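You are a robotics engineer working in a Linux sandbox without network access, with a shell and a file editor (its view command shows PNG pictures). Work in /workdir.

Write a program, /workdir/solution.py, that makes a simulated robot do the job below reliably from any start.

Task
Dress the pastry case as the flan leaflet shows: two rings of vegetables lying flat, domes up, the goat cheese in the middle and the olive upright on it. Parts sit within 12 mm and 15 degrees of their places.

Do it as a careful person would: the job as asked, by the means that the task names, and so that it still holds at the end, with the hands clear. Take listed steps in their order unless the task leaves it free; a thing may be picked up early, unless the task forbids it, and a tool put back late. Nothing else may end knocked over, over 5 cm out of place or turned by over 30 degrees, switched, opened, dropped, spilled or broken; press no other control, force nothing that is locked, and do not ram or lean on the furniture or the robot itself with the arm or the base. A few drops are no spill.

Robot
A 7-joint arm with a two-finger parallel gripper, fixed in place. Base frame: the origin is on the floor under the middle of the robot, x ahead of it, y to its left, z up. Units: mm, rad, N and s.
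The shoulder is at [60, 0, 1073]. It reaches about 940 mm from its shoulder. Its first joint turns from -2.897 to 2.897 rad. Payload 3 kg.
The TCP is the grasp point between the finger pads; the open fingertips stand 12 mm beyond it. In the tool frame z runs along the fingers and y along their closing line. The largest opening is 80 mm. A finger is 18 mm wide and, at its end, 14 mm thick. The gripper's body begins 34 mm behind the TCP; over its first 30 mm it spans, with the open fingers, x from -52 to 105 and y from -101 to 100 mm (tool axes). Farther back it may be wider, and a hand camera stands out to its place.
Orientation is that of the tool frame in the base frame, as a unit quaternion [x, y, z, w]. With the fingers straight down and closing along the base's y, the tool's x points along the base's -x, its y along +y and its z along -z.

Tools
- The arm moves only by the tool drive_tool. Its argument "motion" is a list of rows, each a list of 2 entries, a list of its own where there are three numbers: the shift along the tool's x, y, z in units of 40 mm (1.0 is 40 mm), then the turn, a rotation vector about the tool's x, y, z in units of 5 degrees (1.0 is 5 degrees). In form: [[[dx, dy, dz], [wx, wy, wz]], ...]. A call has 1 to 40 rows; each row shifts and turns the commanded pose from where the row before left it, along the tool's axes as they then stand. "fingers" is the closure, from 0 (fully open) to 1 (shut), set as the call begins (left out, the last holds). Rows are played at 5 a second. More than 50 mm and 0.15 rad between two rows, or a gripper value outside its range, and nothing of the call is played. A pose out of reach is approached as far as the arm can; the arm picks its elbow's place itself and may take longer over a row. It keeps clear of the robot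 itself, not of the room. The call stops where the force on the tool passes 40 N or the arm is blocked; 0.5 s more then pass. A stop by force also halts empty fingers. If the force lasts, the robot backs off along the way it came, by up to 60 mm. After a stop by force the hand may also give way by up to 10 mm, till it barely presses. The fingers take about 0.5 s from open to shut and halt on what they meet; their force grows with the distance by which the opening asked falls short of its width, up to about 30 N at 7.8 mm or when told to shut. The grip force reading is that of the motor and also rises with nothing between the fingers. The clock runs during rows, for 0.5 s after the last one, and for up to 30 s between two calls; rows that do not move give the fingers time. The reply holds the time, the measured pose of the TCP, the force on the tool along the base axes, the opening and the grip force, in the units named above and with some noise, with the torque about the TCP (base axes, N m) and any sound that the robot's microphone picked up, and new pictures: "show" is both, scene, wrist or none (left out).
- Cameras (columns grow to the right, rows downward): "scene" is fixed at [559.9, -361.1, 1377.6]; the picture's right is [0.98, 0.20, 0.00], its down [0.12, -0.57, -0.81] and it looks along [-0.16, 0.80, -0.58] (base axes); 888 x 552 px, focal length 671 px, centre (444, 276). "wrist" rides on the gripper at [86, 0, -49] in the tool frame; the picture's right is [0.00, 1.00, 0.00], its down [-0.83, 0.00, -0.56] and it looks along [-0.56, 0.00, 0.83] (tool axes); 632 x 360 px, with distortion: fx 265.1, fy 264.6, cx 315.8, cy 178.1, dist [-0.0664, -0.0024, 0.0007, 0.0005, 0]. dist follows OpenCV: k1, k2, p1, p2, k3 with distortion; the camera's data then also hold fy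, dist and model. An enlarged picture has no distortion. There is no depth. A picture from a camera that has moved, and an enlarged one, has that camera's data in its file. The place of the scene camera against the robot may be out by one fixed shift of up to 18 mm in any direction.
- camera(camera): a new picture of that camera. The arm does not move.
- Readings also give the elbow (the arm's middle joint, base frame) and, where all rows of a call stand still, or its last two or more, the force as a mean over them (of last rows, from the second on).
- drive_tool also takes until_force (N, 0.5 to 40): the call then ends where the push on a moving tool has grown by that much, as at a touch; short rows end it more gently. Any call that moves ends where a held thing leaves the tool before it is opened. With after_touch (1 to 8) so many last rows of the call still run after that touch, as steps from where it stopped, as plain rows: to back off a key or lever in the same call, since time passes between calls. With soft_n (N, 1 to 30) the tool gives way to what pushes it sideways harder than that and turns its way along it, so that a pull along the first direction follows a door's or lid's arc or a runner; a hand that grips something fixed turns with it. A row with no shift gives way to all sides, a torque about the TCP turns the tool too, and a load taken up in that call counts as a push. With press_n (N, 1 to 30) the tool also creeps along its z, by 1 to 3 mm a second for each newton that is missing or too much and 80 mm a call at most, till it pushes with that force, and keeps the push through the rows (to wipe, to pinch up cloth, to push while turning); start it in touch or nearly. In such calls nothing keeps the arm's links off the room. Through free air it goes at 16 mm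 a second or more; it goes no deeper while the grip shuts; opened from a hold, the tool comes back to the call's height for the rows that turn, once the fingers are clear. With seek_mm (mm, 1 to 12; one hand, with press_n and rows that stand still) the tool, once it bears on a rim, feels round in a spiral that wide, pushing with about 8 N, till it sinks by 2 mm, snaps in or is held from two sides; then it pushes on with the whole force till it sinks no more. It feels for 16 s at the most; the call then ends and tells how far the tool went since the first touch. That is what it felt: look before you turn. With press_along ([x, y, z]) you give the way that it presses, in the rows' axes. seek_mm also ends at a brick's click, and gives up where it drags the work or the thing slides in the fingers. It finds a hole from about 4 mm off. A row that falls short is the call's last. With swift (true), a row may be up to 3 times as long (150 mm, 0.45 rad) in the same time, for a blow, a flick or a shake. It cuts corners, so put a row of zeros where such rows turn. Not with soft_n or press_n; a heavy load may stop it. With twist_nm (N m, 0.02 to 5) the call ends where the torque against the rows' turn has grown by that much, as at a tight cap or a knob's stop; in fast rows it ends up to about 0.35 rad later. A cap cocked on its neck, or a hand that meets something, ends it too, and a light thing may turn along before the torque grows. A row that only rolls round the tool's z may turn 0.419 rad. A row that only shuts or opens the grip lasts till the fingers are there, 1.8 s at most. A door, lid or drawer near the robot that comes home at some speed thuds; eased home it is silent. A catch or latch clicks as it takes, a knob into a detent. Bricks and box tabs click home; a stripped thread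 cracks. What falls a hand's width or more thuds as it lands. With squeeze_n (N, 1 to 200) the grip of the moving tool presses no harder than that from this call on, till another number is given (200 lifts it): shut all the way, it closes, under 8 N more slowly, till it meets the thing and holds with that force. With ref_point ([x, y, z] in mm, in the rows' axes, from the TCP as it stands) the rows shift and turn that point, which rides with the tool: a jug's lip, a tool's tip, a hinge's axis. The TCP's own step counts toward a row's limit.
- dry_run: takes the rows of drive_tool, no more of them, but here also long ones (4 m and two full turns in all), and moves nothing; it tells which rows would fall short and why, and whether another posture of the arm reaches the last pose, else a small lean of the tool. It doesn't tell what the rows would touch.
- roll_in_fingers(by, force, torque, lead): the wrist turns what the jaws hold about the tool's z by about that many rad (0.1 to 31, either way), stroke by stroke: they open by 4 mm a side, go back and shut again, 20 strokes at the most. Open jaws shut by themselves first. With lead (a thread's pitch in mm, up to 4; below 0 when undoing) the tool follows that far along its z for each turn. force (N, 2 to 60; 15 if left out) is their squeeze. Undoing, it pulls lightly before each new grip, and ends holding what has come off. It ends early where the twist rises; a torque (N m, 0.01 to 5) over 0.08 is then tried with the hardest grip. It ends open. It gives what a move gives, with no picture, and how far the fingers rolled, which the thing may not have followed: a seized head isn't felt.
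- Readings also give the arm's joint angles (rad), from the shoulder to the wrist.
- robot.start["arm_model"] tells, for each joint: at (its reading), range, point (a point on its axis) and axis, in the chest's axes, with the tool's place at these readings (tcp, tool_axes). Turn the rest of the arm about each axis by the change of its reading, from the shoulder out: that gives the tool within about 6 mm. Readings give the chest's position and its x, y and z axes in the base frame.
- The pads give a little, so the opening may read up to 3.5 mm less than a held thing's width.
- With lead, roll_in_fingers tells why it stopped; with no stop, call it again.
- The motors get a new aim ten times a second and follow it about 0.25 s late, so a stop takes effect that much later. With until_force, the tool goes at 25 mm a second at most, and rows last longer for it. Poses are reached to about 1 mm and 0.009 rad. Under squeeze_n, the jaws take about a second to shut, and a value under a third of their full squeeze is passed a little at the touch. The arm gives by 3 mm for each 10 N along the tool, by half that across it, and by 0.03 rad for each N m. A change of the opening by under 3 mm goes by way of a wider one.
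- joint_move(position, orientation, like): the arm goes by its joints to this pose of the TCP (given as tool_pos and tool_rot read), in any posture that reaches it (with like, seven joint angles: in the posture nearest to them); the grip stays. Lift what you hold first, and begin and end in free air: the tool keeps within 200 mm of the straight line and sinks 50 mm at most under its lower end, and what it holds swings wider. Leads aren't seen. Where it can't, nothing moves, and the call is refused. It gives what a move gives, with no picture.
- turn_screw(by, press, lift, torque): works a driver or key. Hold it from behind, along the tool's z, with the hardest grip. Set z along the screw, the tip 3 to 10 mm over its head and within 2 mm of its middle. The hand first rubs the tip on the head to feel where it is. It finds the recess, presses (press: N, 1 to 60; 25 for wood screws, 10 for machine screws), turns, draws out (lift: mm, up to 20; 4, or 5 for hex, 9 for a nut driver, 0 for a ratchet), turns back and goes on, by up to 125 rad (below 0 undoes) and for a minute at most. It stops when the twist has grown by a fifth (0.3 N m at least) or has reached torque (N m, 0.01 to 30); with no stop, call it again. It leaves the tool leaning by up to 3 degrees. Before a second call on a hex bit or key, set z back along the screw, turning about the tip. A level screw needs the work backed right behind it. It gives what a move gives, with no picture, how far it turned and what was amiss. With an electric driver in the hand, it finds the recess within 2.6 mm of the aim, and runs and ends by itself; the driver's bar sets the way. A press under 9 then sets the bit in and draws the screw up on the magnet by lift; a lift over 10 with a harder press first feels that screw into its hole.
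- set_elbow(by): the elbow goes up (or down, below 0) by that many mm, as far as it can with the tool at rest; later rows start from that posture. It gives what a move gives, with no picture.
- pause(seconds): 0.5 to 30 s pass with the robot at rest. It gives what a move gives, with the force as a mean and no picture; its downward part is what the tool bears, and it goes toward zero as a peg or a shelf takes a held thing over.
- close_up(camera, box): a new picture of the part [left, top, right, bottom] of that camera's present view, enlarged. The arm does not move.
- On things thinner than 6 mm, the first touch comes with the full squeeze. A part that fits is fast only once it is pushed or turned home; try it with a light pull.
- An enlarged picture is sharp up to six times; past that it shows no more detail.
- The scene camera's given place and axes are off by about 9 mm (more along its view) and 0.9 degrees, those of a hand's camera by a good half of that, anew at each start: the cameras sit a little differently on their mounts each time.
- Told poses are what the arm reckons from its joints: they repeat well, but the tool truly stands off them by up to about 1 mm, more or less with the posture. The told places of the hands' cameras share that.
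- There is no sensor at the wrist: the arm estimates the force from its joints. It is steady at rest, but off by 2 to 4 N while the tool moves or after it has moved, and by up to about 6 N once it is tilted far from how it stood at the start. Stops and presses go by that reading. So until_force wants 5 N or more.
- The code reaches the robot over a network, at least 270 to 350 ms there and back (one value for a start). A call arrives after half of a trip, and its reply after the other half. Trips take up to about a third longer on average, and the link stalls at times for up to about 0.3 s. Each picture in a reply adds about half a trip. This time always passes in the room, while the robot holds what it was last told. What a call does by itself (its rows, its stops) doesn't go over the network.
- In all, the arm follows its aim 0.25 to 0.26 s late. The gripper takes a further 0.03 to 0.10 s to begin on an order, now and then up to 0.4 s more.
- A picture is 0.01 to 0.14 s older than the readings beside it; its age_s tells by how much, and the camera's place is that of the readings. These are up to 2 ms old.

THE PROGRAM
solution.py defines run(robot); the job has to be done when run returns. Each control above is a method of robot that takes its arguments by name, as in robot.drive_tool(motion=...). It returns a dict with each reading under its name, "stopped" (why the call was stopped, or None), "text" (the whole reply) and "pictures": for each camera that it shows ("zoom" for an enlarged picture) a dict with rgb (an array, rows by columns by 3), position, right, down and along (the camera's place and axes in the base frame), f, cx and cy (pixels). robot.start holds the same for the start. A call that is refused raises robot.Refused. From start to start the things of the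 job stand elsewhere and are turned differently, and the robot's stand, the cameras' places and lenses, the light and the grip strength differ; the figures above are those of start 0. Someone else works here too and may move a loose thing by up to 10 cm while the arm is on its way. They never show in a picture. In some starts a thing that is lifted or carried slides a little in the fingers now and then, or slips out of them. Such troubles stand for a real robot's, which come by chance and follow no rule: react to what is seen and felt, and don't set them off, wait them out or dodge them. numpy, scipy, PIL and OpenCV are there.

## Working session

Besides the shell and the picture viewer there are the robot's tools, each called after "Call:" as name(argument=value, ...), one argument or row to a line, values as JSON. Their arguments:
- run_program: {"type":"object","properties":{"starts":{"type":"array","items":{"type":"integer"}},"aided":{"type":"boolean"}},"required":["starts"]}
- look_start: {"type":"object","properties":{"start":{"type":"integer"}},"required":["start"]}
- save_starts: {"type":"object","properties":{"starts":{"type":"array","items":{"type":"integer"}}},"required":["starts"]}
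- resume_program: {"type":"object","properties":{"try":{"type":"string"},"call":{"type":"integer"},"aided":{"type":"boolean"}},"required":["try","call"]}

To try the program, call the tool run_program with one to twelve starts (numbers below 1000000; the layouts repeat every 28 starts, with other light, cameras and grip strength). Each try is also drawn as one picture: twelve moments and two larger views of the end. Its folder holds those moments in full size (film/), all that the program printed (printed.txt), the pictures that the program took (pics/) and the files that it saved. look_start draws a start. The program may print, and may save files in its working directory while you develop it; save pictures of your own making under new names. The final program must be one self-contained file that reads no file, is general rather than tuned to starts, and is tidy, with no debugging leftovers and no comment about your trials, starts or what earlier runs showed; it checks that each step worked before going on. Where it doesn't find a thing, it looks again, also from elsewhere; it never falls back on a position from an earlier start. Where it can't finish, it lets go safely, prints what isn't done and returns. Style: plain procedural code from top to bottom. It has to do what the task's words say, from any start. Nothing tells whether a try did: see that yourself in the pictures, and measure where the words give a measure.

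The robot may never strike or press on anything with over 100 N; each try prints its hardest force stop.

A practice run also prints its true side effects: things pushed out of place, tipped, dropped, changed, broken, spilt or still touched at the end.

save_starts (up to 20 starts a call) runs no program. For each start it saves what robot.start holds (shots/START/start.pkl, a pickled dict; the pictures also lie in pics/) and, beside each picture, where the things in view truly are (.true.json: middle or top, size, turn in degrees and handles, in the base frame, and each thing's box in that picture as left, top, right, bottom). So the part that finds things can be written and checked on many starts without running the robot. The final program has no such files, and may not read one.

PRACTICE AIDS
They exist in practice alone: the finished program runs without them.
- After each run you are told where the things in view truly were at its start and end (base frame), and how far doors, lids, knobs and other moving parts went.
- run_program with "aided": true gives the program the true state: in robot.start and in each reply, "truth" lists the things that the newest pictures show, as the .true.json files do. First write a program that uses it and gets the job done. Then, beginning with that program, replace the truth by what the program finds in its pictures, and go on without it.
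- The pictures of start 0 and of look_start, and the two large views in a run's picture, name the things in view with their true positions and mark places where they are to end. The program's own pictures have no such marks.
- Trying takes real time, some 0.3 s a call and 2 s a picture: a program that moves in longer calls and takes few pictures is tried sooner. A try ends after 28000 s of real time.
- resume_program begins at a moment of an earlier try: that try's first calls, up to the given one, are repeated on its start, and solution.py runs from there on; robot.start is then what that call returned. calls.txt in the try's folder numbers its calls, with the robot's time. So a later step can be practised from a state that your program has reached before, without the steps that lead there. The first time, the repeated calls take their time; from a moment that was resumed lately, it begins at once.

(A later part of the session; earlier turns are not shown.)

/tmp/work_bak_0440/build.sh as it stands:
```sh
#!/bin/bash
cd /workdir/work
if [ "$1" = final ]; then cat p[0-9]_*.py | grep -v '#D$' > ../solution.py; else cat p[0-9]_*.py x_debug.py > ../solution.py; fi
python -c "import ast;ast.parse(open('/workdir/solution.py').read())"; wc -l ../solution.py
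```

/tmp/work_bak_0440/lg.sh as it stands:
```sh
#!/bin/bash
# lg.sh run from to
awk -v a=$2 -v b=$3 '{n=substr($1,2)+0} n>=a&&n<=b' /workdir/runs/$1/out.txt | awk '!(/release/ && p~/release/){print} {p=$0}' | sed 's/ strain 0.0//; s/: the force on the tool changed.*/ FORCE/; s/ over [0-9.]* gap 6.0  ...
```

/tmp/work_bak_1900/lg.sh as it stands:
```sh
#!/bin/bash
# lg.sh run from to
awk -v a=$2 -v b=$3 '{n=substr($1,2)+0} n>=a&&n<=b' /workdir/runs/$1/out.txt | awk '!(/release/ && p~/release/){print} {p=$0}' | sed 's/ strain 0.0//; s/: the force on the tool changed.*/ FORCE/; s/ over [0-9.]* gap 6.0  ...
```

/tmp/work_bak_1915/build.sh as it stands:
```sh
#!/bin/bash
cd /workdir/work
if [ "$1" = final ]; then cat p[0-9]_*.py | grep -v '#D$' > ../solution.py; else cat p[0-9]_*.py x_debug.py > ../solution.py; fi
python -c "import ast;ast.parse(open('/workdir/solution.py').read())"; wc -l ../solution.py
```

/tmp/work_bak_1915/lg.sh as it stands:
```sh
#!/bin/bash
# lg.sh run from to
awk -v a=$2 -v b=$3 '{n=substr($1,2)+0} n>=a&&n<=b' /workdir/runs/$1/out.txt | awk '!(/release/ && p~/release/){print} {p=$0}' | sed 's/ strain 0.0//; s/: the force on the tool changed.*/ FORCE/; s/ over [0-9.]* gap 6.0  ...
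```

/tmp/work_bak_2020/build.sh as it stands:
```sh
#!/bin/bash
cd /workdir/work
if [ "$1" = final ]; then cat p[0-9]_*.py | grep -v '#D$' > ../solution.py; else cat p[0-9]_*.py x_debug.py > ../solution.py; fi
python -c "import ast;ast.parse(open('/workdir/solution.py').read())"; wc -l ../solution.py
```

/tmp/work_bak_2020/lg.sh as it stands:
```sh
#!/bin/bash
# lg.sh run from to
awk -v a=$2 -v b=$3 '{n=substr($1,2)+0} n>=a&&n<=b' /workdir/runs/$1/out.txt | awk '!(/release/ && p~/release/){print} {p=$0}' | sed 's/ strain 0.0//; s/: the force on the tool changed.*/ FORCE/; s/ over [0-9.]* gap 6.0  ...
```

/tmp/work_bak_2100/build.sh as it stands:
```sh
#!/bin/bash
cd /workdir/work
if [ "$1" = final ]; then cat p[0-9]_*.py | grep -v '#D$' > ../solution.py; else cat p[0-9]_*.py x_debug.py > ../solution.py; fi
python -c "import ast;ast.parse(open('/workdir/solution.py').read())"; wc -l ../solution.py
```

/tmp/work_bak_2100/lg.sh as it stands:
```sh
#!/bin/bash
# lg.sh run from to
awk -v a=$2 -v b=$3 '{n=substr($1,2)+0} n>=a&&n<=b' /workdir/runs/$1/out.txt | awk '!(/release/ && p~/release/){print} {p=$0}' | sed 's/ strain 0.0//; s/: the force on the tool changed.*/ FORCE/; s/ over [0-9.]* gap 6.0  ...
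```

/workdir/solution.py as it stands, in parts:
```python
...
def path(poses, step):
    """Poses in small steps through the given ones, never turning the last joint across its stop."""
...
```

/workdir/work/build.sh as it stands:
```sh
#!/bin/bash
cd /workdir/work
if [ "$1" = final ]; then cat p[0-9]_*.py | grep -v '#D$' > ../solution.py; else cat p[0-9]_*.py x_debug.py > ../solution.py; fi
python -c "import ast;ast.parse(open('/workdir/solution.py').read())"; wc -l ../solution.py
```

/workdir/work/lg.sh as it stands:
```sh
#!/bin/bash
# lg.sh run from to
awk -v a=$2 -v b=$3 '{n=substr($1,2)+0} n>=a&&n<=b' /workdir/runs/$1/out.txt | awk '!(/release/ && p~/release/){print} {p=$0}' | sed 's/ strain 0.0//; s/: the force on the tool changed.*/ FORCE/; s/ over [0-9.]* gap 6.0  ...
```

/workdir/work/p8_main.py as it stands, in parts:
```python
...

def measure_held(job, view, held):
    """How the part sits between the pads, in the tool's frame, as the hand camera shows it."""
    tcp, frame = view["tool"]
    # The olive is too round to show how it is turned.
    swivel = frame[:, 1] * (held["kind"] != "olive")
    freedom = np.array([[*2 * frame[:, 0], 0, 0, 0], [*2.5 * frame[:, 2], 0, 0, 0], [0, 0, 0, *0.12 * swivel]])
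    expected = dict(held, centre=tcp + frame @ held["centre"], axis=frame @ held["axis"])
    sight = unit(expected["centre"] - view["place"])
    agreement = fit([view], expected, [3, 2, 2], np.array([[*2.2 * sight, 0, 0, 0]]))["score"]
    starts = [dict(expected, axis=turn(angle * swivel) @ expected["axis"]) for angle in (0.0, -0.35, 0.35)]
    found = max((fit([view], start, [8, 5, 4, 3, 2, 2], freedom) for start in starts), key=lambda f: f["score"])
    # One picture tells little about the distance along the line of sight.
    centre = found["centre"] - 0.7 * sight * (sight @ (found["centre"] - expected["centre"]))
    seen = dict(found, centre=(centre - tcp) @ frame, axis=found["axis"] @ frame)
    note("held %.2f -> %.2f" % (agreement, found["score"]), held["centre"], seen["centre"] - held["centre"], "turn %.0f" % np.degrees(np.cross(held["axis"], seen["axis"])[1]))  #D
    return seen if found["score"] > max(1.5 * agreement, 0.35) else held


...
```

```bash
cd /workdir/work && ./lg.sh 026_start230 455 546 170 | grep -v '\] case' | sed -E 's/ (che|cou|mus|aub|oni|tom)\([^)]*\)//g' | cut -c1-140; echo; ./lg.sh 026_start285 330 375 140| grep -v '\] case'; echo; ./lg.sh 026_start93 286 345 140| grep -v '\] case'
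```

```text
[455] down [-0.1  0.6  0.3] [-1.3, 2.5, 0.5] 16.4
[460] in case 1 | 20
[460] === place 19 olive try 1 clock 977.4
[460] grip oli(600,200,772.2|0|0.00) cost -4.8 yaw 38 lean 0
[460] grip oli(600,200,772.2|0|0.00) cost -4.8 yaw 38 lean 0
[464] grip oli(601,199,771.2|83|0.91) cost 6.0 yaw 30 lean 39
[464] grip oli(601,199,771.2|83|0.91) cost 6.6 yaw 30 lean 49
[466] grip oli(601,199,770.8|88|0.90) cost 5.5 yaw 34 lean 36
[466] grip oli(601,199,770.8|88|0.90) cost 5.8 yaw 34 lean 48
[470] shut 16.4 4.6 [-0.2, 3.1, 1.3]
[472] held 0.57 -> 0.83 [-0.1  0.   9.3] [-0.3  0.  -0.7] turn 0
[472] release cost 5.6 gap -1.7 room 3.0 miss 0.0 lift 1.7 flat -53 slant 9 yaw 5 lean 44
[474] held 0.46 -> 0.48 [-0.1  0.   9.3] [-0.4  0.  -1. ] turn 0
[476] in case 1 | 20
[476] release cost 5.6 gap -1.7 room 3.0 miss 0.0 lift 1.7 flat -53 slant 9 yaw 85 lean 44
[478] held 0.34 -> 0.67 [-0.1  0.   9.3] [-0.5  0.  -1.1] turn -0
[480] in case 1 | 20
[480] release cost 8.3 gap -2.1 room 3.0 miss 0.0 lift 2.9 flat -53 slant 9 yaw 5 lean 44
[482] held 0.63 -> 0.64 [-0.6  0.   8.2] [0.1 0.  0. ] turn -0
[483] drive 10 [ 0.3 -1.3 -2.6] None
[484] in case 1 | 20
[484] release cost 8.3 gap -2.1 room 3.0 miss 0.0 lift 2.9 flat -53 slant 9 yaw 5 lean 44
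[486] held 0.65 -> 0.72 [-0.6  0.   8.2] [0.3 0.  0.2] turn -0
[487] down [ 0.1  0.5 -0. ] [-1.8, 0.8, 1.8] 16.4
[492] in case 1 | 21
[492] === place 19 olive try 2 clock 1053.3
[492] grip oli(599,596,770.7|89|0.66) cost 11.6 yaw 46 lean 10 strain 0.2
[492] grip oli(599,596,770.7|89|0.66) cost 15.9 yaw 46 lean 10 strain 0.1
[492] grip oli(599,596,770.7|89|0.66) cost 11.6 yaw 46 lean 10 strain 0.2
[492] grip oli(599,596,770.7|89|0.66) cost 15.9 yaw 46 lean 10 strain 0.1
[496] === place 19 olive try 3 clock 1061.0
[499] in case 1 | 20
[517] stock co
[517] === place 19 olive try 4 clock 1095.8
[517] grip oli(628,198,772.2|0|0.92) cost -4.8 yaw 75 lean 0
[517] grip oli(628,198,772.2|0|0.92) cost -4.8 yaw 75 lean 0
[521] grip oli(628,198,772.2|0|0.92) cost -6.2 yaw 60 lean 0
[523] grip oli(628,198,772.2|0|0.86) cost -6.3 yaw 60 lean 0
[527] shut 16.4 5.3 [-0.1, 1.7, 0.0]
[529] held 0.50 -> 0.75 [0.3 0.  7.6] [-0.4  0.  -0.7] turn -0
[529] release cost -12.3 gap 5.0 room 3.0 miss 0.0 lift 0.0 flat 0 slant 0 yaw 60 lean 0
[531] held 0.56 -> 0.78 [0.3 0.  7.6] [-0.4 -0.  -0.5] turn -0
[532] down [ 0.8 -0.3 -0.6] [0.2, 1.4, 1.8] 16.4
[537] in case 1 | 20
[545] in case 4 | 20
[545] final 0.7 1.4 0.9 1.3 0.6 cou(535,
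[546] cpu 195.661969449

[330] down [-0.4  0.6  0.5] [0.8, 2.2, -1.1] 32.5
[337] in case 2 | 20
[337] === place 16 mushroom try 0 clock 675.4
[337] grip mus(126,445,767.0|28|0.72) cost -3.4 yaw 47 lean 20
[339] grip mus(126,445,767.0|28|0.72) cost -4.8 yaw 47 lean 20
[341] grip mus(126,444,766.5|27|0.70) cost -4.9 yaw 44 lean 19
[345] shut 31.9 4.1 [0.2, -0.5, -0.8]
[347] held 0.68 -> 0.88 [ 0.5 -0.   6. ] [-0.2  0.  -0.6] turn 1
[347] release cost -9.2 gap 4.0 room 1.4 miss 0.0 lift 0.0 flat 8 slant 0 yaw 100 lean 8
[349] held 0.74 -> 0.91 [ 0.5 -0.   6. ] [-0.   0.  -0.4] turn -3
[350] down [-0.8 -0.2 -0.3] [-0.5, -0.8, 0.2] 31.9
[355] in case 1 | 20
[355] === place 16 mushroom try 1 clock 716.0
[355] grip mus(170,492,771.4|0|0.00) cost -4.8 yaw 45 lean 0
[355] grip mus(170,492,771.4|0|0.00) cost -4.8 yaw 45 lean 0
[356] drive 11 [-0.   1.9  0.6] None
[357] grip mus(170,492,771.4|0|0.00) cost -6.0 yaw 60 lean 0
[359] grip mus(170,492,771.4|0|0.87) cost -6.3 yaw 60 lean 0
[363] shut 31.6 4.6 [0.2, 0.5, 0.2]
[365] held 0.77 -> 0.91 [-0.8  0.   6.7] [-0.1  0.  -0.5] turn -1
[365] release cost -8.7 gap 2.8 room 2.8 miss 2.8 lift 0.0 flat -0 slant 0 yaw 95 lean 0
[367] held 0.76 -> 0.86 [-0.8  0.   6.7] [-0.1  0.  -0.6] turn -2
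[368] down [-0.4  0.9 -0.6] [-0.3, -0.1, -1.7] 31.6
[373] in case 1 | 20
[373] === place 17 mushroom try 0 clock 751.7
[373] grip mus(174,698,771.4|0|0.94) cost -4.8 yaw 97 lean 0
[374] drive 12 [ 1.1 -0.1 -2.1] None
[375] grip mus(174,698,771.4|0|0.94) cost -6.0 yaw 112 lean 0

[288] searched [406.6 411.1 771.7] che(558,281,770.7|0|1.44) aub(280,357,780.2|0|0.92) aub(382,297,780.2|0|0.90) cou(280,405,780.2|0|0.93) t
[288] === place 11 aubergine try 1 clock 616.2
[288] grip oni(418,278,789.1|45|0.81) cost 10.1 over 11.7 gap -0.2 open 6.0 yaw 108 lean 45
[288] grip oni(418,278,789.1|45|0.81) cost 4.2 over 15.6 gap 2.0 open 6.0 yaw 108 lean 45
[288] grip oni(418,278,789.1|45|0.81) cost 10.1 over 11.7 gap -0.2 open 6.0 yaw 108 lean 45
[288] grip oni(418,278,789.1|45|0.81) cost 4.2 over 15.6 gap 2.0 open 6.0 yaw 108 lean 45
[290] grip oni(418,278,789.1|45|0.81) cost 8.8 over 11.7 gap -0.2 open 6.0 yaw 108 lean 45
[290] grip oni(418,278,789.1|45|0.81) cost 2.9 over 15.6 gap 2.0 open 6.0 yaw 108 lean 45
[292] grip oni(419,280,789.2|39|0.77) cost 8.0 over 10.3 gap -0.2 open 6.0 yaw 110 lean 40
[292] grip oni(419,280,789.2|39|0.77) cost 1.4 over 16.0 gap 3.0 open 6.0 yaw 117 lean 40
[296] shut 33.6 4.4 [-2.4, -0.2, -0.6]
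[298] held 0.55 -> 0.73 [-4. -0. 12.] [0.1 0.  1.2] turn 5
[298] release cost -12.3 gap 5.0 room 3.0 miss 0.0 lift 0.0 flat -0 slant 0 yaw 115 lean 0
[300] held 0.54 -> 0.87 [-4. -0. 12.] [ 0.1 -0.  -1.5] turn -2
[300] release cost -12.3 gap 5.0 room 3.0 miss 0.0 lift 0.0 flat 2 slant 0 yaw 115 lean 2
[302] held 0.86 -> 0.85 [-3.9 -0.  10.4] [ 0.6 -0.  -0.6] turn -0
[303] down [-0.7  0.8 -0.2] [-0.7, -1.5, 0.3] 33.6
[308] in case 1 | 20
[308] === place 11 aubergine try 2 clock 662.6
[308] grip aub(381,297,780.2|0|0.85) cost 1.0 over 8.5 gap 3.1 open 3.5 yaw 45 lean 0
[308] grip aub(381,297,780.2|0|0.85) cost 1.0 over 8.5 gap 3.1 open 3.5 yaw 45 lean 0
[310] grip aub(381,297,780.2|0|0.85) cost -0.5 over 8.5 gap 3.1 open 3.5 yaw 45 lean 0
[312] grip aub(382,297,780.2|0|0.90) cost -0.6 over 8.5 gap 2.9 open 3.5 yaw 45 lean 0
[316] shut 38.6 3.3 [-0.9, -2.0, 2.1]
[318] held 0.68 -> 0.76 [-0.1  0.  12.7] [ 0.5 -0.  -0.1] turn -0
[318] release cost -5.1 gap 1.8 room 3.0 miss 5.7 lift 0.0 flat 0 slant 0 yaw -35 lean 0
[320] held 0.73 -> 0.81 [-0.1  0.  12.7] [ 0.4 -0.   0.1] turn 0
[321] down [0.4 0.1 0.2] [-0.5, 0.2, -0.9] 38.6
[326] in case 1 | 20
[326] === place 12 onion try 1 clock 698.2
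[326] grip oni(502,201,771.2|0|0.00) cost -4.8 yaw -22 lean 0
[326] grip oni(502,201,771.2|0|0.00) cost -4.8 yaw -22 lean 0
[328] grip oni(502,201,771.2|0|0.00) cost -6.0 yaw -8 lean 0
[330] grip oni(501,202,771.2|0|0.87) cost -6.3 yaw -8 lean 0
[334] shut 33.1 4.3 [-1.6, 0.1, 0.7]
[336] held 0.52 -> 0.87 [ 0.2  0.  12.2] [ 1.  -0.  -0.1] turn -1
[336] release cost -10.6 gap 5.0 room 3.0 miss 4.0 lift 0.0 flat 1 slant 0 yaw 10 lean 1
[338] held 0.81 -> 0.86 [ 1.2 -0.  12.1] [ 0.7 -0.  -0.5] turn -0
[339] down [ 0.5 -0.1  0.4] [-1.9, -1.0, -0.7] 33.1
[344] in case 1 | 20
[344] === place 13 onion try 0 clock 735.3
[344] grip oni(677,259,771.2|0|0.90) cost -4.8 yaw 8 lean 0
```

```bash
cd /workdir/work && (timeout 500 python e63.py 0 '026*' > o1.txt 2>&1 & timeout 500 python e63.py 1 '026*' > o2.txt 2>&1; wait); cat o1.txt o2.txt | cut -c1-170
```

```text
  026_start170 43 count 18 {'aubergine': 2}
  026_start170 61 count 18 {'aubergine': 2}
  026_start170 79 count 18 {'aubergine': 2}
  026_start170 97 count 18 {'aubergine': 2}
  026_start170 115 count 18 {'aubergine': 2}
  026_start170 133 count 18 {'aubergine': 2}
  026_start170 157 count 18 {'aubergine': 2}
  026_start170 175 count 18 {'aubergine': 2}
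  026_start170 197 count 19 {'aubergine': 3}
  026_start170 215 count 19 {'aubergine': 3}
  026_start170 237 count 19 {'aubergine': 3}
  026_start170 687 count 19 {'aubergine': 3}
026_start170 21 err mean 1.2 max 2.6 99s
026_start200 23 err mean 1.0 max 1.4 40s
026_start229 20 err mean 1.1 max 1.6 60s
026_start233 23 err mean 1.3 max 2.0 34s
026_start285 21 err mean 1.5 max 1.9 39s
026_start312 21 err mean 1.4 max 2.0 48s
026_start198 20 err mean 1.5 max 2.0 52s
026_start209 20 err mean 1.8 max 2.3 38s
026_start230 23 err mean 1.3 max 2.3 66s
  026_start261 205 count 21 {'mushroom': 4}
026_start261 22 err mean 1.8 max 2.4 38s
026_start310 20 err mean 1.6 max 2.2 37s
026_start93 23 err mean 1.7 max 2.5 34s
```

```bash
cd /workdir/work && ./build.sh final && cp -r /workdir/work /tmp/work_bak_0505 && cp ../solution.py /tmp/solution_0505.py && grep -nE 'note\(|show\(|#D|open\(|pickle|truth' ../solution.py; awk 'length>120' ../solution.py; python - <<'E'
import ast,builtins,re
s=open('/workdir/solution.py').read(); t=ast.parse(s)
stored={x.id for x in ast.walk(t) if isinstance(x,ast.Name) and isinstance(x.ctx,ast.Store)}|{x.name for x in ast.walk(t) if isinstance(x,ast.FunctionDef)}|{x.arg for x in ast.walk(t) if isinstance(x,ast.arg)}|{(a.asname or a.name) for x in ast.walk(t) if isinstance(x,(ast.Import,ast.ImportFrom)) for a in x.names}
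used={x.id for x in ast.walk(t) if isinstance(x,ast.Name) and isinstance(x.ctx,ast.Load)}
print('undefined',used-stored-set(dir(builtins)),'unused',stored-used)
for f in t.body:
    if isinstance(f,ast.FunctionDef):
        st={x.id for x in ast.walk(f) if isinstance(x,ast.Name) and isinstance(x.ctx,ast.Store)}|{x.arg for x in ast.walk(f) if isinstance(x,ast.arg)}
        ld={x.id for x in ast.walk(f) if isinstance(x,ast.Name) and isinstance(x.ctx,ast.Load)}
        if st-ld-{'_'}: print(f.name,st-ld)
print([m.start() for m in re.finditer(r'\n{4,}',s)])
E
tail -45 ../solution.py
```

```text
1552 ../solution.py
undefined set() unused {'_'}
measure_held {'job'}
[]
    def choose(job, held):
        plan = plan_release(job, held, places(job)[index][2], 0.0 if kind == "olive" else 6.0, 9)
        square = abs(held["axis"][0]) < 0.12
        if plan and not crosswise(held) and plan["lift"] < 4 and plan["gap"] > (-1.5 if square else 2.0) and (
                kind != "olive" or abs(held["axis"][0]) < 0.4):
            return plan
        return plan_parking(job, held)

    thing = min(in_way or spare, key=bother)
    if tries and plan_grip(job, thing) is None:
        dig_out(job, thing["kind"], thing["centre"])
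    else:
        move_part(job, thing, plan_parking if in_way else choose)


def dress(job):
    """Fill the places in order till a close look finds them all filled; return the numbers of those that are not."""
    tries = np.zeros(sum(COUNT.values()), int)
    checked = False
    while True:
        empty = [i for i, (kind, foot, _) in enumerate(places(job)) if occupant(job, kind, foot) is None]
        going_on = empty and tries[empty[0]] < TRIES_PER_PLACE and tries.sum() < TRIES_IN_ALL
        if going_on:
            fill_place(job, empty[0], tries[empty[0]])
            tries[empty[0]] += 1
        elif checked:
            return empty
        else:
            check_case(job, 3)
        checked = not going_on


def run(robot):
    job = {"robot": robot, "reading": robot.start, "mount": np.zeros(6), "gains": np.ones(3),
           "things": [], "failed": []}
    if not get_bearings(job):
        print("Not done: the case, the board or the leaflet could not be made out; nothing was touched.")
        return
    empty = dress(job)
    centre = job["case"]["centre"]
    travel(job, centre - 180 * heading(facing(job)) + 260 * UP, hand(facing(job)))
    if empty:
        print("Not done: no part sits properly at the place of:", ", ".join(places(job)[i][0] for i in empty))
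    else:
        print("The flan is dressed.")
```

```bash
cd /workdir/work && sed -i 's/measure_held(job, /measure_held(/' p8_main.py && grep -n 'measure_held' p8_main.py && ./build.sh final && cp ../solution.py /tmp/solution_0505.py && python -c "import sys; sys.path.insert(0,'/workdir'); sys.dont_write_bytecode=True; import solution; print(solution.run)"
```

```text
196:def measure_held(view, held):
269:    return measure_held(snap(job), held) if holding(job, held) else None
292:        seen = measure_held(view, held)
1552 ../solution.py
<function run at 0x7f6a9b611620>
```

Call:
run_program(
  starts=[14,15,16,17,18,19,20,21,22,23,24,25],
)

```text
start 14: the program ran to its end; ended at 986 s after 455 calls; force stops 0; side effects: none; picture: runs/027_start14/film.png
truly, at the start (base frame, mm): pastry case middle [403.0, 488.0, 775.0], turned -45.0 degrees; tomato half middle [143.0, 498.0, 768.0], turned 157.0 degrees; courgette round middle [117.0, 609.0, 770.0], turned 93.0 degrees; aubergine round middle [669.0, 485.0, 758.0], turned -131.0 degrees; tomato half middle [237.0, 604.0, 772.0], turned 39.0 degrees; courgette round middle [429.0, 723.0, 764.0], turned -7.0 degrees; aubergine round middle [760.0, 276.0, 770.0], turned 57.0 degrees; tomato half middle [282.0, 654.0, 772.0], turned 155.0 degrees; courgette round middle [229.0, 721.0, 770.0], turned -22.0 degrees; aubergine round middle [772.0, 406.0, 758.0], turned -126.0 degrees; tomato half middle [556.0, 590.0, 767.0], turned 46.0 degrees; courgette round middle [278.0, 762.0, 770.0], turned 136.0 degrees; aubergine round middle [699.0, 157.0, 765.0], turned -103.0 degrees; onion round middle [603.0, 162.0, 770.0], turned -177.0 degrees; mushroom cap middle [68.0, 665.0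, 771.0], turned -117.0 degrees; onion round middle [671.0, 230.0, 770.0], turned 147.0 degrees
truly, at the end (base frame, mm): pastry case middle [404.0, 488.0, 775.0], turned -45.0 degrees; tomato half middle [336.0, 420.0, 781.0], turned 161.0 degrees; courgette round middle [311.0, 511.0, 779.0], turned -9.0 degrees; aubergine round middle [493.0, 509.0, 779.0], turned -114.0 degrees; tomato half middle [336.0, 556.0, 781.0], turned 90.0 degrees; courgette round middle [494.0, 465.0, 779.0], turned -87.0 degrees; aubergine round middle [318.0, 462.0, 779.0], turned 80.0 degrees; tomato half middle [471.0, 558.0, 781.0], turned 109.0 degrees; courgette round middle [382.0, 397.0, 779.0], turned 55.0 degrees; aubergine round middle [383.0, 577.0, 779.0], turned -176.0 degrees; tomato half middle [472.0, 419.0, 781.0], turned 130.0 degrees; courgette round middle [427.0, 582.0, 779.0], turned 44.0 degrees; aubergine round middle [430.0, 400.0, 779.0], turned -82.0 degrees; onion round middle [418.0, 440.0, 779.0], turned -179.0 degrees; mushroom cap middle [370.0, 452.0, 780.0], turned -61.0 degrees; onion round middle [354.0, 501.0, 779.0], turned -131.0 degrees
The flan is dressed.

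start 15: the program ran to its end; ended at 891 s after 418 calls; force stops 0; side effects: none; picture: runs/027_start15/film.png
truly, at the start (base frame, mm): pastry case middle [368.0, 523.0, 775.0], turned -45.0 degrees; tomato half middle [133.0, 540.0, 772.0], turned 91.0 degrees; courgette round middle [82.0, 644.0, 770.0], turned 93.0 degrees; aubergine round middle [658.0, 169.0, 758.0], turned -7.0 degrees; tomato half middle [226.0, 682.0, 772.0], turned 119.0 degrees; courgette round middle [143.0, 703.0, 770.0], turned -82.0 degrees; aubergine round middle [535.0, 629.0, 758.0], turned 177.0 degrees; tomato half middle [294.0, 740.0, 772.0], turned -4.0 degrees; courgette round middle [194.0, 756.0, 770.0], turned -22.0 degrees; aubergine round middle [463.0, 357.0, 770.0], turned -10.0 degrees; tomato half middle [356.0, 790.0, 767.0], turned 10.0 degrees; courgette round middle [242.0, 797.0, 770.0], turned 136.0 degrees; aubergine round middle [515.0, 423.0, 770.0], turned 59.0 degrees; onion round middle [296.0, 342.0, 765.0], turned -43.0 degrees; mushroom cap middle [29.0, 610.0, 766.0], turned 139.0 degrees; onion round middle [463.0, 210.0, 770.0], turned -14.0 degrees
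truly, at the end (base frame, mm): pastry case middle [368.0, 523.0, 775.0], turned -45.0 degrees; tomato half middle [301.0, 591.0, 781.0], turned 135.0 degrees; courgette round middle [346.0, 434.0, 779.0], turned 21.0 degrees; aubergine round middle [394.0, 437.0, 779.0], turned 7.0 degrees; tomato half middle [437.0, 456.0, 781.0], turned 179.0 degrees; courgette round middle [275.0, 549.0, 779.0], turned -9.0 degrees; aubergine round middle [456.0, 548.0, 779.0], turned 177.0 degrees; tomato half middle [438.0, 592.0, 781.0], turned -50.0 degrees; courgette round middle [393.0, 614.0, 779.0], turned 48.0 degrees; aubergine round middle [283.0, 499.0, 779.0], turned -3.0 degrees; tomato half middle [301.0, 456.0, 781.0], turned -152.0 degrees; courgette round middle [459.0, 501.0, 779.0], turned 69.0 degrees; aubergine round middle [345.0, 610.0, 779.0], turned 109.0 degrees; onion round middle [409.0, 558.0, 779.0], turned -62.0 degrees; mushroom cap middle [417.0, 508.0, 780.0], turned 76.0 degrees; onion round middle [319.0, 537.0, 779.0], turned -37.0 degrees
The flan is dressed.

start 16: the program ran to its end; ended at 924 s after 430 calls; force stops 0; side effects: none; picture: runs/027_start16/film.png
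truly, at the start (base frame, mm): pastry case middle [532.0, 383.0, 775.0], turned -51.0 degrees; tomato half middle [469.0, 614.0, 766.0], turned 39.0 degrees; courgette round middle [203.0, 454.0, 770.0], turned 93.0 degrees; aubergine round middle [374.0, 205.0, 767.0], turned -111.0 degrees; tomato half middle [266.0, 365.0, 772.0], turned -120.0 degrees; courgette round middle [264.0, 513.0, 770.0], turned -82.0 degrees; aubergine round middle [646.0, 112.0, 770.0], turned 79.0 degrees; tomato half middle [368.0, 499.0, 772.0], turned 155.0 degrees; courgette round middle [314.0, 566.0, 770.0], turned -22.0 degrees; aubergine round middle [735.0, 102.0, 770.0], turned -68.0 degrees; tomato half middle [428.0, 557.0, 772.0], turned -38.0 degrees; courgette round middle [363.0, 607.0, 770.0], turned 136.0 degrees; aubergine round middle [820.0, 127.0, 770.0], turned 76.0 degrees; onion round middle [615.0, -9.0, 770.0], turned -1.0 degrees; mushroom cap middle [153.0, 510.0, 771.0], turned -117.0 degrees; onion round middle [683.0, -35.0, 770.0], turned 38.0 degrees
truly, at the end (base frame, mm): pastry case middle [532.0, 383.0, 775.0], turned -51.0 degrees; tomato half middle [600.0, 452.0, 781.0], turned 32.0 degrees; courgette round middle [509.0, 293.0, 779.0], turned 171.0 degrees; aubergine round middle [510.0, 472.0, 779.0], turned 163.0 degrees; tomato half middle [464.0, 314.0, 781.0], turned 172.0 degrees; courgette round middle [440.0, 407.0, 779.0], turned 176.0 degrees; aubergine round middle [621.0, 403.0, 779.0], turned 51.0 degrees; tomato half middle [464.0, 450.0, 781.0], turned 105.0 degrees; courgette round middle [555.0, 476.0, 779.0], turned -94.0 degrees; aubergine round middle [444.0, 362.0, 779.0], turned 10.0 degrees; tomato half middle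 [601.0, 317.0, 781.0], turned 22.0 degrees; courgette round middle [625.0, 359.0, 779.0], turned -109.0 degrees; aubergine round middle [554.0, 295.0, 779.0], turned 154.0 degrees; onion round middle [482.0, 396.0, 779.0], turned 77.0 degrees; mushroom cap middle [498.0, 345.0, 780.0], turned 175.0 degrees; onion round middle [547.0, 335.0, 779.0], turned 33.0 degrees
The flan is dressed.

start 17: the program ran to its end; ended at 846 s after 384 calls; force stops 0; side effects: none; picture: runs/027_start17/film.png
truly, at the start (base frame, mm): pastry case middle [509.0, 382.0, 775.0], turned -45.0 degrees; tomato half middle [291.0, 448.0, 772.0], turned 141.0 degrees; courgette round middle [224.0, 503.0, 770.0], turned 93.0 degrees; aubergine round middle [755.0, 79.0, 770.0], turned 32.0 degrees; tomato half middle [243.0, 402.0, 769.0], turned -50.0 degrees; courgette round middle [285.0, 562.0, 770.0], turned -82.0 degrees; aubergine round middle [711.0, 457.0, 758.0], turned 37.0 degrees; tomato half middle [388.0, 548.0, 772.0], turned 155.0 degrees; courgette round middle [335.0, 615.0, 770.0], turned -22.0 degrees; aubergine round middle [622.0, 548.0, 758.0], turned 91.0 degrees; tomato half middle [489.0, 622.0, 772.0], turned 37.0 degrees; courgette round middle [384.0, 656.0, 770.0], turned 136.0 degrees; aubergine round middle [670.0, 183.0, 770.0], turned -112.0 degrees; onion round middle [884.0, 226.0, 770.0], turned 150.0 degrees; mushroom cap middle [131.0, 505.0, 765.0], turned -49.0 degrees; onion round middle [868.0, 325.0, 758.0], turned 43.0 degrees
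truly, at the end (base frame, mm): pastry case middle [509.0, 382.0, 775.0], turned -45.0 degrees; tomato half middle [441.0, 451.0, 781.0], turned -175.0 degrees; courgette round middle [486.0, 290.0, 779.0], turned 20.0 degrees; aubergine round middle [533.0, 296.0, 779.0], turned 54.0 degrees; tomato half middle [440.0, 315.0, 781.0], turned -50.0 degrees; courgette round middle [417.0, 405.0, 779.0], turned -4.0 degrees; aubergine round middle [595.0, 407.0, 779.0], turned -20.0 degrees; tomato half middle [576.0, 315.0, 781.0], turned -139.0 degrees; courgette round middle [531.0, 475.0, 779.0], turned 56.0 degrees; aubergine round middle [483.0, 470.0, 779.0], turned -134.0 degrees; tomato half middle [577.0, 451.0, 781.0], turned -16.0 degrees; courgette round middle [599.0, 358.0, 779.0], turned 93.0 degrees; aubergine round middle [420.0, 362.0, 779.0], turned -42.0 degrees; onion round middle [886.0, 223.0, 770.0], turned 153.0 degrees; mushroom cap middle [131.0, 505.0, 765.0], turned -49.0 degrees; onion round middle [961.0, 362.0, 758.0], turned 46.0 degrees
Not done: no part sits properly at the place of: onion, onion, mushroom, mushroom, mushroom, cheese, olive

start 18: the program ran to its end; ended at 925 s after 436 calls; force stops 0; side effects: none; picture: runs/027_start18/film.png
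truly, at the start (base frame, mm): pastry case middle [544.0, 346.0, 775.0], turned -45.0 degrees; tomato half middle [550.0, 614.0, 760.0], turned -100.0 degrees; courgette round middle [259.0, 468.0, 770.0], turned 93.0 degrees; aubergine round middle [579.0, 67.0, 767.0], turned 59.0 degrees; tomato half middle [357.0, 439.0, 772.0], turned -40.0 degrees; courgette round middle [484.0, 573.0, 770.0], turned -103.0 degrees; aubergine round middle [873.0, 315.0, 758.0], turned 55.0 degrees; tomato half middle [423.0, 512.0, 772.0], turned 155.0 degrees; courgette round middle [370.0, 579.0, 770.0], turned -22.0 degrees; aubergine round middle [872.0, 88.0, 770.0], turned -94.0 degrees; tomato half middle [648.0, 504.0, 760.0], turned -85.0 degrees; courgette round middle [604.0, 574.0, 758.0], turned -33.0 degrees; aubergine round middle [764.0, 88.0, 770.0], turned 85.0 degrees; onion round middle [732.0, 28.0, 770.0], turned 174.0 degrees; mushroom cap middle [209.0, 524.0, 771.0], turned -117.0 degrees; onion round middle [682.0, 148.0, 770.0], turned 68.0 degrees
truly, at the end (base frame, mm): pastry case middle [544.0, 347.0, 775.0], turned -45.0 degrees; tomato half middle [612.0, 414.0, 781.0], turned -100.0 degrees; courgette round middle [455.0, 371.0, 779.0], turned 171.0 degrees; aubergine round middle [519.0, 433.0, 779.0], turned -15.0 degrees; tomato half middle [478.0, 279.0, 781.0], turned -115.0 degrees; courgette round middle [568.0, 438.0, 779.0], turned -41.0 degrees; aubergine round middle [632.0, 371.0, 779.0], turned 9.0 degrees; tomato half middle [477.0, 415.0, 781.0], turned 125.0 degrees; courgette round middle [522.0, 257.0, 779.0], turned -94.0 degrees; aubergine round middle [566.0, 258.0, 779.0], turned -121.0 degrees; tomato half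 middle [613.0, 279.0, 781.0], turned -16.0 degrees; courgette round middle [638.0, 324.0, 779.0], turned -76.0 degrees; aubergine round middle [457.0, 324.0, 779.0], turned 148.0 degrees; onion round middle [494.0, 359.0, 779.0], turned -104.0 degrees; mushroom cap middle [511.0, 310.0, 780.0], turned 175.0 degrees; onion round middle [581.0, 381.0, 779.0], turned 126.0 degrees
The flan is dressed.

start 19: the program ran to its end; ended at 1014 s after 473 calls; force stops 0; side effects: none; picture: runs/027_start19/film.png
truly, at the start (base frame, mm): pastry case middle [480.0, 260.0, 775.0], turned -90.0 degrees; tomato half middle [342.0, 435.0, 772.0], turned -105.0 degrees; courgette round middle [364.0, 548.0, 770.0], turned 48.0 degrees; aubergine round middle [460.0, -42.0, 770.0], turned 33.0 degrees; tomato half middle [479.0, 448.0, 772.0], turned -108.0 degrees; courgette round middle [449.0, 546.0, 770.0], turned -127.0 degrees; aubergine round middle [664.0, -83.0, 764.0], turned 101.0 degrees; tomato half middle [553.0, 442.0, 772.0], turned 178.0 degrees; courgette round middle [674.0, 423.0, 758.0], turned -13.0 degrees; aubergine round middle [319.0, -13.0, 770.0], turned -72.0 degrees; tomato half middle [671.0, 351.0, 760.0], turned 107.0 degrees; courgette round middle [665.0, 251.0, 758.0], turned 39.0 degrees; aubergine round middle [542.0, -142.0, 770.0], turned -107.0 degrees; onion round middle [425.0, -192.0, 758.0], turned 177.0 degrees; mushroom cap middle [406.0, 450.0, 771.0], turned 17.0 degrees; onion round middle [387.0, -30.0, 770.0], turned 120.0 degrees
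truly, at the end (base frame, mm): pastry case middle [480.0, 260.0, 775.0], turned -90.0 degrees; tomato half middle [386.0, 262.0, 781.0], turned -180.0 degrees; courgette round middle [398.0, 214.0, 779.0], turned -24.0 degrees; aubergine round middle [558.0, 213.0, 779.0], turned -174.0 degrees; tomato half middle [481.0, 357.0, 781.0], turned -138.0 degrees; courgette round middle [432.0, 344.0, 779.0], turned -54.0 degrees; aubergine round middle [433.0, 183.0, 779.0], turned -157.0 degrees; tomato half middle [577.0, 261.0, 781.0], turned -115.0 degrees; courgette round middle [561.0, 311.0, 779.0], turned 57.0 degrees; aubergine round middle [530.0, 337.0, 779.0], turned -114.0 degrees; tomato half middle [480.0, 164.0, 781.0], turned 173.0 degrees; courgette round middle [528.0, 180.0, 779.0], turned -2.0 degrees; aubergine round middle [403.0, 304.0, 779.0], turned -125.0 degrees; onion round middle [455.0, 218.0, 779.0], turned 166.0 degrees; mushroom cap middle [507.0, 215.0, 780.0], turned 45.0 degrees; onion round middle [533.0, 261.0, 779.0], turned 177.0 degrees
The flan is dressed.

start 20: the program ran to its end; ended at 920 s after 448 calls; force stops 0; side effects: none; picture: runs/027_start20/film.png
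truly, at the start (base frame, mm): pastry case middle [474.0, 417.0, 775.0], turned -45.0 degrees; tomato half middle [231.0, 471.0, 772.0], turned -123.0 degrees; courgette round middle [188.0, 538.0, 770.0], turned 93.0 degrees; aubergine round middle [672.0, 155.0, 770.0], turned 174.0 degrees; tomato half middle [308.0, 533.0, 772.0], turned 39.0 degrees; courgette round middle [250.0, 597.0, 770.0], turned -82.0 degrees; aubergine round middle [624.0, 516.0, 766.0], turned -50.0 degrees; tomato half middle [547.0, 612.0, 760.0], turned 178.0 degrees; courgette round middle [460.0, 680.0, 766.0], turned -40.0 degrees; aubergine round middle [701.0, 67.0, 770.0], turned -141.0 degrees; tomato half middle [373.0, 563.0, 772.0], turned -121.0 degrees; courgette round middle [348.0, 691.0, 770.0], turned 136.0 degrees; aubergine round middle [706.0, 453.0, 758.0], turned -88.0 degrees; onion round middle [812.0, 275.0, 770.0], turned 14.0 degrees; mushroom cap middle [92.0, 547.0, 766.0], turned 45.0 degrees; onion round middle [806.0, 150.0, 770.0], turned 179.0 degrees
truly, at the end (base frame, mm): pastry case middle [474.0, 417.0, 775.0], turned -45.0 degrees; tomato half middle [406.0, 349.0, 781.0], turned -173.0 degrees; courgette round middle [451.0, 324.0, 779.0], turned 21.0 degrees; aubergine round middle [384.0, 396.0, 779.0], turned 116.0 degrees; tomato half middle [405.0, 485.0, 781.0], turned 84.0 degrees; courgette round middle [381.0, 442.0, 779.0], turned -4.0 degrees; aubergine round middle [561.0, 441.0, 779.0], turned -111.0 degrees; tomato half middle [541.0, 350.0, 781.0], turned -123.0 degrees; courgette round middle [567.0, 395.0, 779.0], turned -72.0 degrees; aubergine round middle [498.0, 330.0, 779.0], turned -119.0 degrees; tomato half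 middle [540.0, 485.0, 781.0], turned -165.0 degrees; courgette round middle [496.0, 509.0, 779.0], turned 56.0 degrees; aubergine round middle [449.0, 504.0, 779.0], turned 17.0 degrees; onion round middle [423.0, 431.0, 779.0], turned 4.0 degrees; mushroom cap middle [436.0, 379.0, 780.0], turned 39.0 degrees; onion round middle [487.0, 369.0, 779.0], turned -123.0 degrees
The flan is dressed.

start 21: the program ran to its end; ended at 902 s after 430 calls; force stops 0; side effects: none; picture: runs/027_start21/film.png
truly, at the start (base frame, mm): pastry case middle [297.0, 453.0, 775.0], turned -45.0 degrees; tomato half middle [294.0, 717.0, 766.0], turned 70.0 degrees; courgette round middle [11.0, 574.0, 770.0], turned 93.0 degrees; aubergine round middle [599.0, 252.0, 770.0], turned 51.0 degrees; tomato half middle [123.0, 532.0, 772.0], turned 103.0 degrees; courgette round middle [73.0, 632.0, 770.0], turned -82.0 degrees; aubergine round middle [637.0, 366.0, 765.0], turned -45.0 degrees; tomato half middle [176.0, 618.0, 772.0], turned 155.0 degrees; courgette round middle [123.0, 685.0, 770.0], turned -22.0 degrees; aubergine round middle [467.0, 194.0, 770.0], turned 117.0 degrees; tomato half middle [449.0, 565.0, 760.0], turned 122.0 degrees; courgette round middle [225.0, 680.0, 770.0], turned 93.0 degrees; aubergine round middle [550.0, 470.0, 758.0], turned 1.0 degrees; onion round middle [550.0, 165.0, 770.0], turned 122.0 degrees; mushroom cap middle [-38.0, 630.0, 771.0], turned -117.0 degrees; onion round middle [436.0, 112.0, 770.0], turned -125.0 degrees
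truly, at the end (base frame, mm): pastry case middle [297.0, 453.0, 775.0], turned -45.0 degrees; tomato half middle [365.0, 520.0, 781.0], turned 51.0 degrees; courgette round middle [274.0, 358.0, 779.0], turned 21.0 degrees; aubergine round middle [210.0, 426.0, 779.0], turned -18.0 degrees; tomato half middle [230.0, 519.0, 781.0], turned 58.0 degrees; courgette round middle [204.0, 475.0, 779.0], turned -4.0 degrees; aubergine round middle [321.0, 365.0, 779.0], turned -120.0 degrees; tomato half middle [228.0, 384.0, 781.0], turned -131.0 degrees; courgette round middle [320.0, 543.0, 779.0], turned -94.0 degrees; aubergine round middle [275.0, 540.0, 779.0], turned -165.0 degrees; tomato half middle [365.0, 383.0, 781.0], turned -173.0 degrees; courgette round middle [388.0, 428.0, 779.0], turned 88.0 degrees; aubergine round middle [385.0, 474.0, 779.0], turned 100.0 degrees; onion round middle [310.0, 403.0, 779.0], turned 160.0 degrees; mushroom cap middle [262.0, 413.0, 780.0], turned -34.0 degrees; onion round middle [247.0, 463.0, 779.0], turned -127.0 degrees
The flan is dressed.

start 22: the program ran to its end; ended at 1108 s after 514 calls; force stops 0; side effects: none; picture: runs/027_start22/film.png
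truly, at the start (base frame, mm): pastry case middle [433.0, 459.0, 775.0], turned -45.0 degrees; tomato half middle [239.0, 546.0, 772.0], turned -53.0 degrees; courgette round middle [147.0, 581.0, 770.0], turned 93.0 degrees; aubergine round middle [579.0, 219.0, 770.0], turned -152.0 degrees; tomato half middle [277.0, 362.0, 768.0], turned 158.0 degrees; courgette round middle [209.0, 640.0, 770.0], turned -82.0 degrees; aubergine round middle [682.0, 251.0, 770.0], turned -87.0 degrees; tomato half middle [310.0, 592.0, 772.0], turned -178.0 degrees; courgette round middle [373.0, 655.0, 770.0], turned 35.0 degrees; aubergine round middle [702.0, 177.0, 770.0], turned 69.0 degrees; tomato half middle [462.0, 696.0, 760.0], turned -156.0 degrees; courgette round middle [308.0, 733.0, 770.0], turned 136.0 degrees; aubergine round middle [729.0, 304.0, 770.0], turned 6.0 degrees; onion round middle [642.0, 343.0, 770.0], turned -105.0 degrees; mushroom cap middle [98.0, 637.0, 771.0], turned -118.0 degrees; onion round middle [338.0, 300.0, 765.0], turned 118.0 degrees
truly, at the end (base frame, mm): pastry case middle [433.0, 459.0, 775.0], turned -45.0 degrees; tomato half middle [364.0, 391.0, 781.0], turned -121.0 degrees; courgette round middle [409.0, 365.0, 779.0], turned 21.0 degrees; aubergine round middle [521.0, 478.0, 779.0], turned -179.0 degrees; tomato half middle [499.0, 390.0, 781.0], turned -147.0 degrees; courgette round middle [339.0, 481.0, 779.0], turned -4.0 degrees; aubergine round middle [346.0, 434.0, 779.0], turned -19.0 degrees; tomato half middle [365.0, 526.0, 781.0], turned 161.0 degrees; courgette round middle [524.0, 435.0, 779.0], turned -29.0 degrees; aubergine round middle [457.0, 372.0, 779.0], turned 84.0 degrees; tomato half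 middle [502.0, 526.0, 781.0], turned -157.0 degrees; courgette round middle [455.0, 552.0, 779.0], turned 136.0 degrees; aubergine round middle [413.0, 545.0, 779.0], turned -96.0 degrees; onion round middle [470.0, 494.0, 779.0], turned -160.0 degrees; mushroom cap middle [396.0, 419.0, 780.0], turned -167.0 degrees; onion round middle [383.0, 472.0, 779.0], turned 72.0 degrees
The flan is dressed.

start 23: the program ran to its end; ended at 901 s after 428 calls; force stops 0; side effects: none; picture: runs/027_start23/film.png
truly, at the start (base frame, mm): pastry case middle [438.0, 453.0, 775.0], turned -45.0 degrees; tomato half middle [220.0, 519.0, 772.0], turned 141.0 degrees; courgette round middle [175.0, 468.0, 766.0], turned -76.0 degrees; aubergine round middle [703.0, 233.0, 770.0], turned 145.0 degrees; tomato half middle [273.0, 568.0, 772.0], turned 39.0 degrees; courgette round middle [214.0, 632.0, 770.0], turned -82.0 degrees; aubergine round middle [625.0, 136.0, 770.0], turned 151.0 degrees; tomato half middle [445.0, 709.0, 766.0], turned -159.0 degrees; courgette round middle [264.0, 685.0, 770.0], turned -22.0 degrees; aubergine round middle [732.0, 129.0, 768.0], turned -64.0 degrees; tomato half middle [335.0, 641.0, 772.0], turned 112.0 degrees; courgette round middle [313.0, 727.0, 770.0], turned 136.0 degrees; aubergine round middle [597.0, 564.0, 758.0], turned -121.0 degrees; onion round middle [597.0, 361.0, 770.0], turned 127.0 degrees; mushroom cap middle [103.0, 630.0, 771.0], turned -117.0 degrees; onion round middle [447.0, 192.0, 765.0], turned -134.0 degrees
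truly, at the end (base frame, mm): pastry case middle [438.0, 453.0, 775.0], turned -45.0 degrees; tomato half middle [371.0, 385.0, 781.0], turned -144.0 degrees; courgette round middle [530.0, 430.0, 779.0], turned -113.0 degrees; aubergine round middle [415.0, 539.0, 779.0], turned -133.0 degrees; tomato half middle [506.0, 385.0, 781.0], turned 100.0 degrees; courgette round middle [346.0, 476.0, 779.0], turned -4.0 degrees; aubergine round middle [350.0, 431.0, 779.0], turned 93.0 degrees; tomato half middle [506.0, 521.0, 781.0], turned -173.0 degrees; courgette round middle [416.0, 360.0, 779.0], turned -95.0 degrees; aubergine round middle [460.0, 364.0, 779.0], turned -48.0 degrees; tomato half middle [371.0, 521.0, 781.0], turned 59.0 degrees; courgette round middle [462.0, 546.0, 779.0], turned 64.0 degrees; aubergine round middle [527.0, 473.0, 779.0], turned -126.0 degrees; onion round middle [477.0, 490.0, 779.0], turned -175.0 degrees; mushroom cap middle [401.0, 416.0, 780.0], turned -140.0 degrees; onion round middle [389.0, 467.0, 779.0], turned -148.0 degrees
The flan is dressed.

start 24: the program ran to its end; ended at 1007 s after 461 calls; force stops 0; side effects: none; picture: runs/027_start24/film.png
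truly, at the start (base frame, mm): pastry case middle [474.0, 417.0, 775.0], turned -45.0 degrees; tomato half middle [244.0, 452.0, 772.0], turned -106.0 degrees; courgette round middle [188.0, 538.0, 770.0], turned 93.0 degrees; aubergine round middle [585.0, 90.0, 770.0], turned 42.0 degrees; tomato half middle [578.0, 591.0, 760.0], turned 42.0 degrees; courgette round middle [250.0, 597.0, 770.0], turned -82.0 degrees; aubergine round middle [803.0, 243.0, 770.0], turned -140.0 degrees; tomato half middle [361.0, 607.0, 772.0], turned 47.0 degrees; courgette round middle [300.0, 650.0, 770.0], turned -22.0 degrees; aubergine round middle [790.0, 169.0, 770.0], turned 130.0 degrees; tomato half middle [451.0, 639.0, 772.0], turned 55.0 degrees; courgette round middle [348.0, 691.0, 770.0], turned 136.0 degrees; aubergine round middle [582.0, 207.0, 770.0], turned -76.0 degrees; onion round middle [675.0, 49.0, 770.0], turned -111.0 degrees; mushroom cap middle [302.0, 530.0, 771.0], turned -64.0 degrees; onion round middle [377.0, 265.0, 765.0], turned -173.0 degrees
truly, at the end (base frame, mm): pastry case middle [474.0, 417.0, 775.0], turned -45.0 degrees; tomato half middle [407.0, 350.0, 781.0], turned -173.0 degrees; courgette round middle [452.0, 325.0, 779.0], turned 21.0 degrees; aubergine round middle [449.0, 505.0, 779.0], turned -34.0 degrees; tomato half middle [542.0, 486.0, 781.0], turned 35.0 degrees; courgette round middle [385.0, 441.0, 779.0], turned -5.0 degrees; aubergine round middle [385.0, 397.0, 779.0], turned -70.0 degrees; tomato half middle [406.0, 487.0, 781.0], turned -3.0 degrees; courgette round middle [496.0, 511.0, 779.0], turned 56.0 degrees; aubergine round middle [499.0, 331.0, 779.0], turned -148.0 degrees; tomato half middle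 [542.0, 349.0, 781.0], turned 101.0 degrees; courgette round middle [566.0, 396.0, 779.0], turned 70.0 degrees; aubergine round middle [561.0, 441.0, 779.0], turned -99.0 degrees; onion round middle [486.0, 371.0, 779.0], turned -67.0 degrees; mushroom cap middle [523.0, 403.0, 780.0], turned -147.0 degrees; onion round middle [511.0, 455.0, 779.0], turned 175.0 degrees
The flan is dressed.

start 25: the program ran to its end; ended at 986 s after 460 calls; force stops 0; side effects: none; picture: runs/027_start25/film.png
truly, at the start (base frame, mm): pastry case middle [438.0, 453.0, 775.0], turned -45.0 degrees; courgette round middle [153.0, 574.0, 770.0], turned 93.0 degrees; aubergine round middle [540.0, 247.0, 770.0], turned 93.0 degrees; tomato half middle [273.0, 568.0, 772.0], turned 39.0 degrees; courgette round middle [214.0, 632.0, 770.0], turned -82.0 degrees; aubergine round middle [779.0, 272.0, 770.0], turned 156.0 degrees; tomato half middle [617.0, 535.0, 760.0], turned -94.0 degrees; courgette round middle [264.0, 685.0, 770.0], turned -22.0 degrees; aubergine round middle [680.0, 393.0, 770.0], turned 2.0 degrees; tomato half middle [466.0, 692.0, 760.0], turned -149.0 degrees; courgette round middle [325.0, 638.0, 770.0], turned 156.0 degrees; aubergine round middle [727.0, 239.0, 770.0], turned -139.0 degrees; onion round middle [659.0, 225.0, 770.0], turned -59.0 degrees; mushroom cap middle [103.0, 630.0, 771.0], turned -117.0 degrees; onion round middle [729.0, 112.0, 764.0], turned -106.0 degrees; mushroom cap middle [154.0, 684.0, 771.0], turned 40.0 degrees
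truly, at the end (base frame, mm): pastry case middle [438.0, 453.0, 775.0], turned -45.0 degrees; tomato half middle [370.0, 386.0, 781.0], turned 65.0 degrees; courgette round middle [415.0, 362.0, 779.0], turned 171.0 degrees; aubergine round middle [412.0, 540.0, 779.0], turned 168.0 degrees; tomato half middle [370.0, 520.0, 781.0], turned -5.0 degrees; courgette round middle [344.0, 475.0, 779.0], turned 176.0 degrees; aubergine round middle [462.0, 366.0, 779.0], turned -161.0 degrees; tomato half middle [504.0, 384.0, 781.0], turned -28.0 degrees; courgette round middle [462.0, 544.0, 779.0], turned -94.0 degrees; aubergine round middle [523.0, 477.0, 779.0], turned -20.0 degrees; tomato half middle [506.0, 522.0, 781.0], turned -149.0 degrees; courgette round middle [530.0, 428.0, 779.0], turned -94.0 degrees; aubergine round middle [351.0, 427.0, 779.0], turned -147.0 degrees; onion round middle [473.0, 495.0, 779.0], turned 26.0 degrees; mushroom cap middle [401.0, 414.0, 780.0], turned 171.0 degrees; onion round middle [448.0, 406.0, 779.0], turned 44.0 degrees
The flan is dressed.
```

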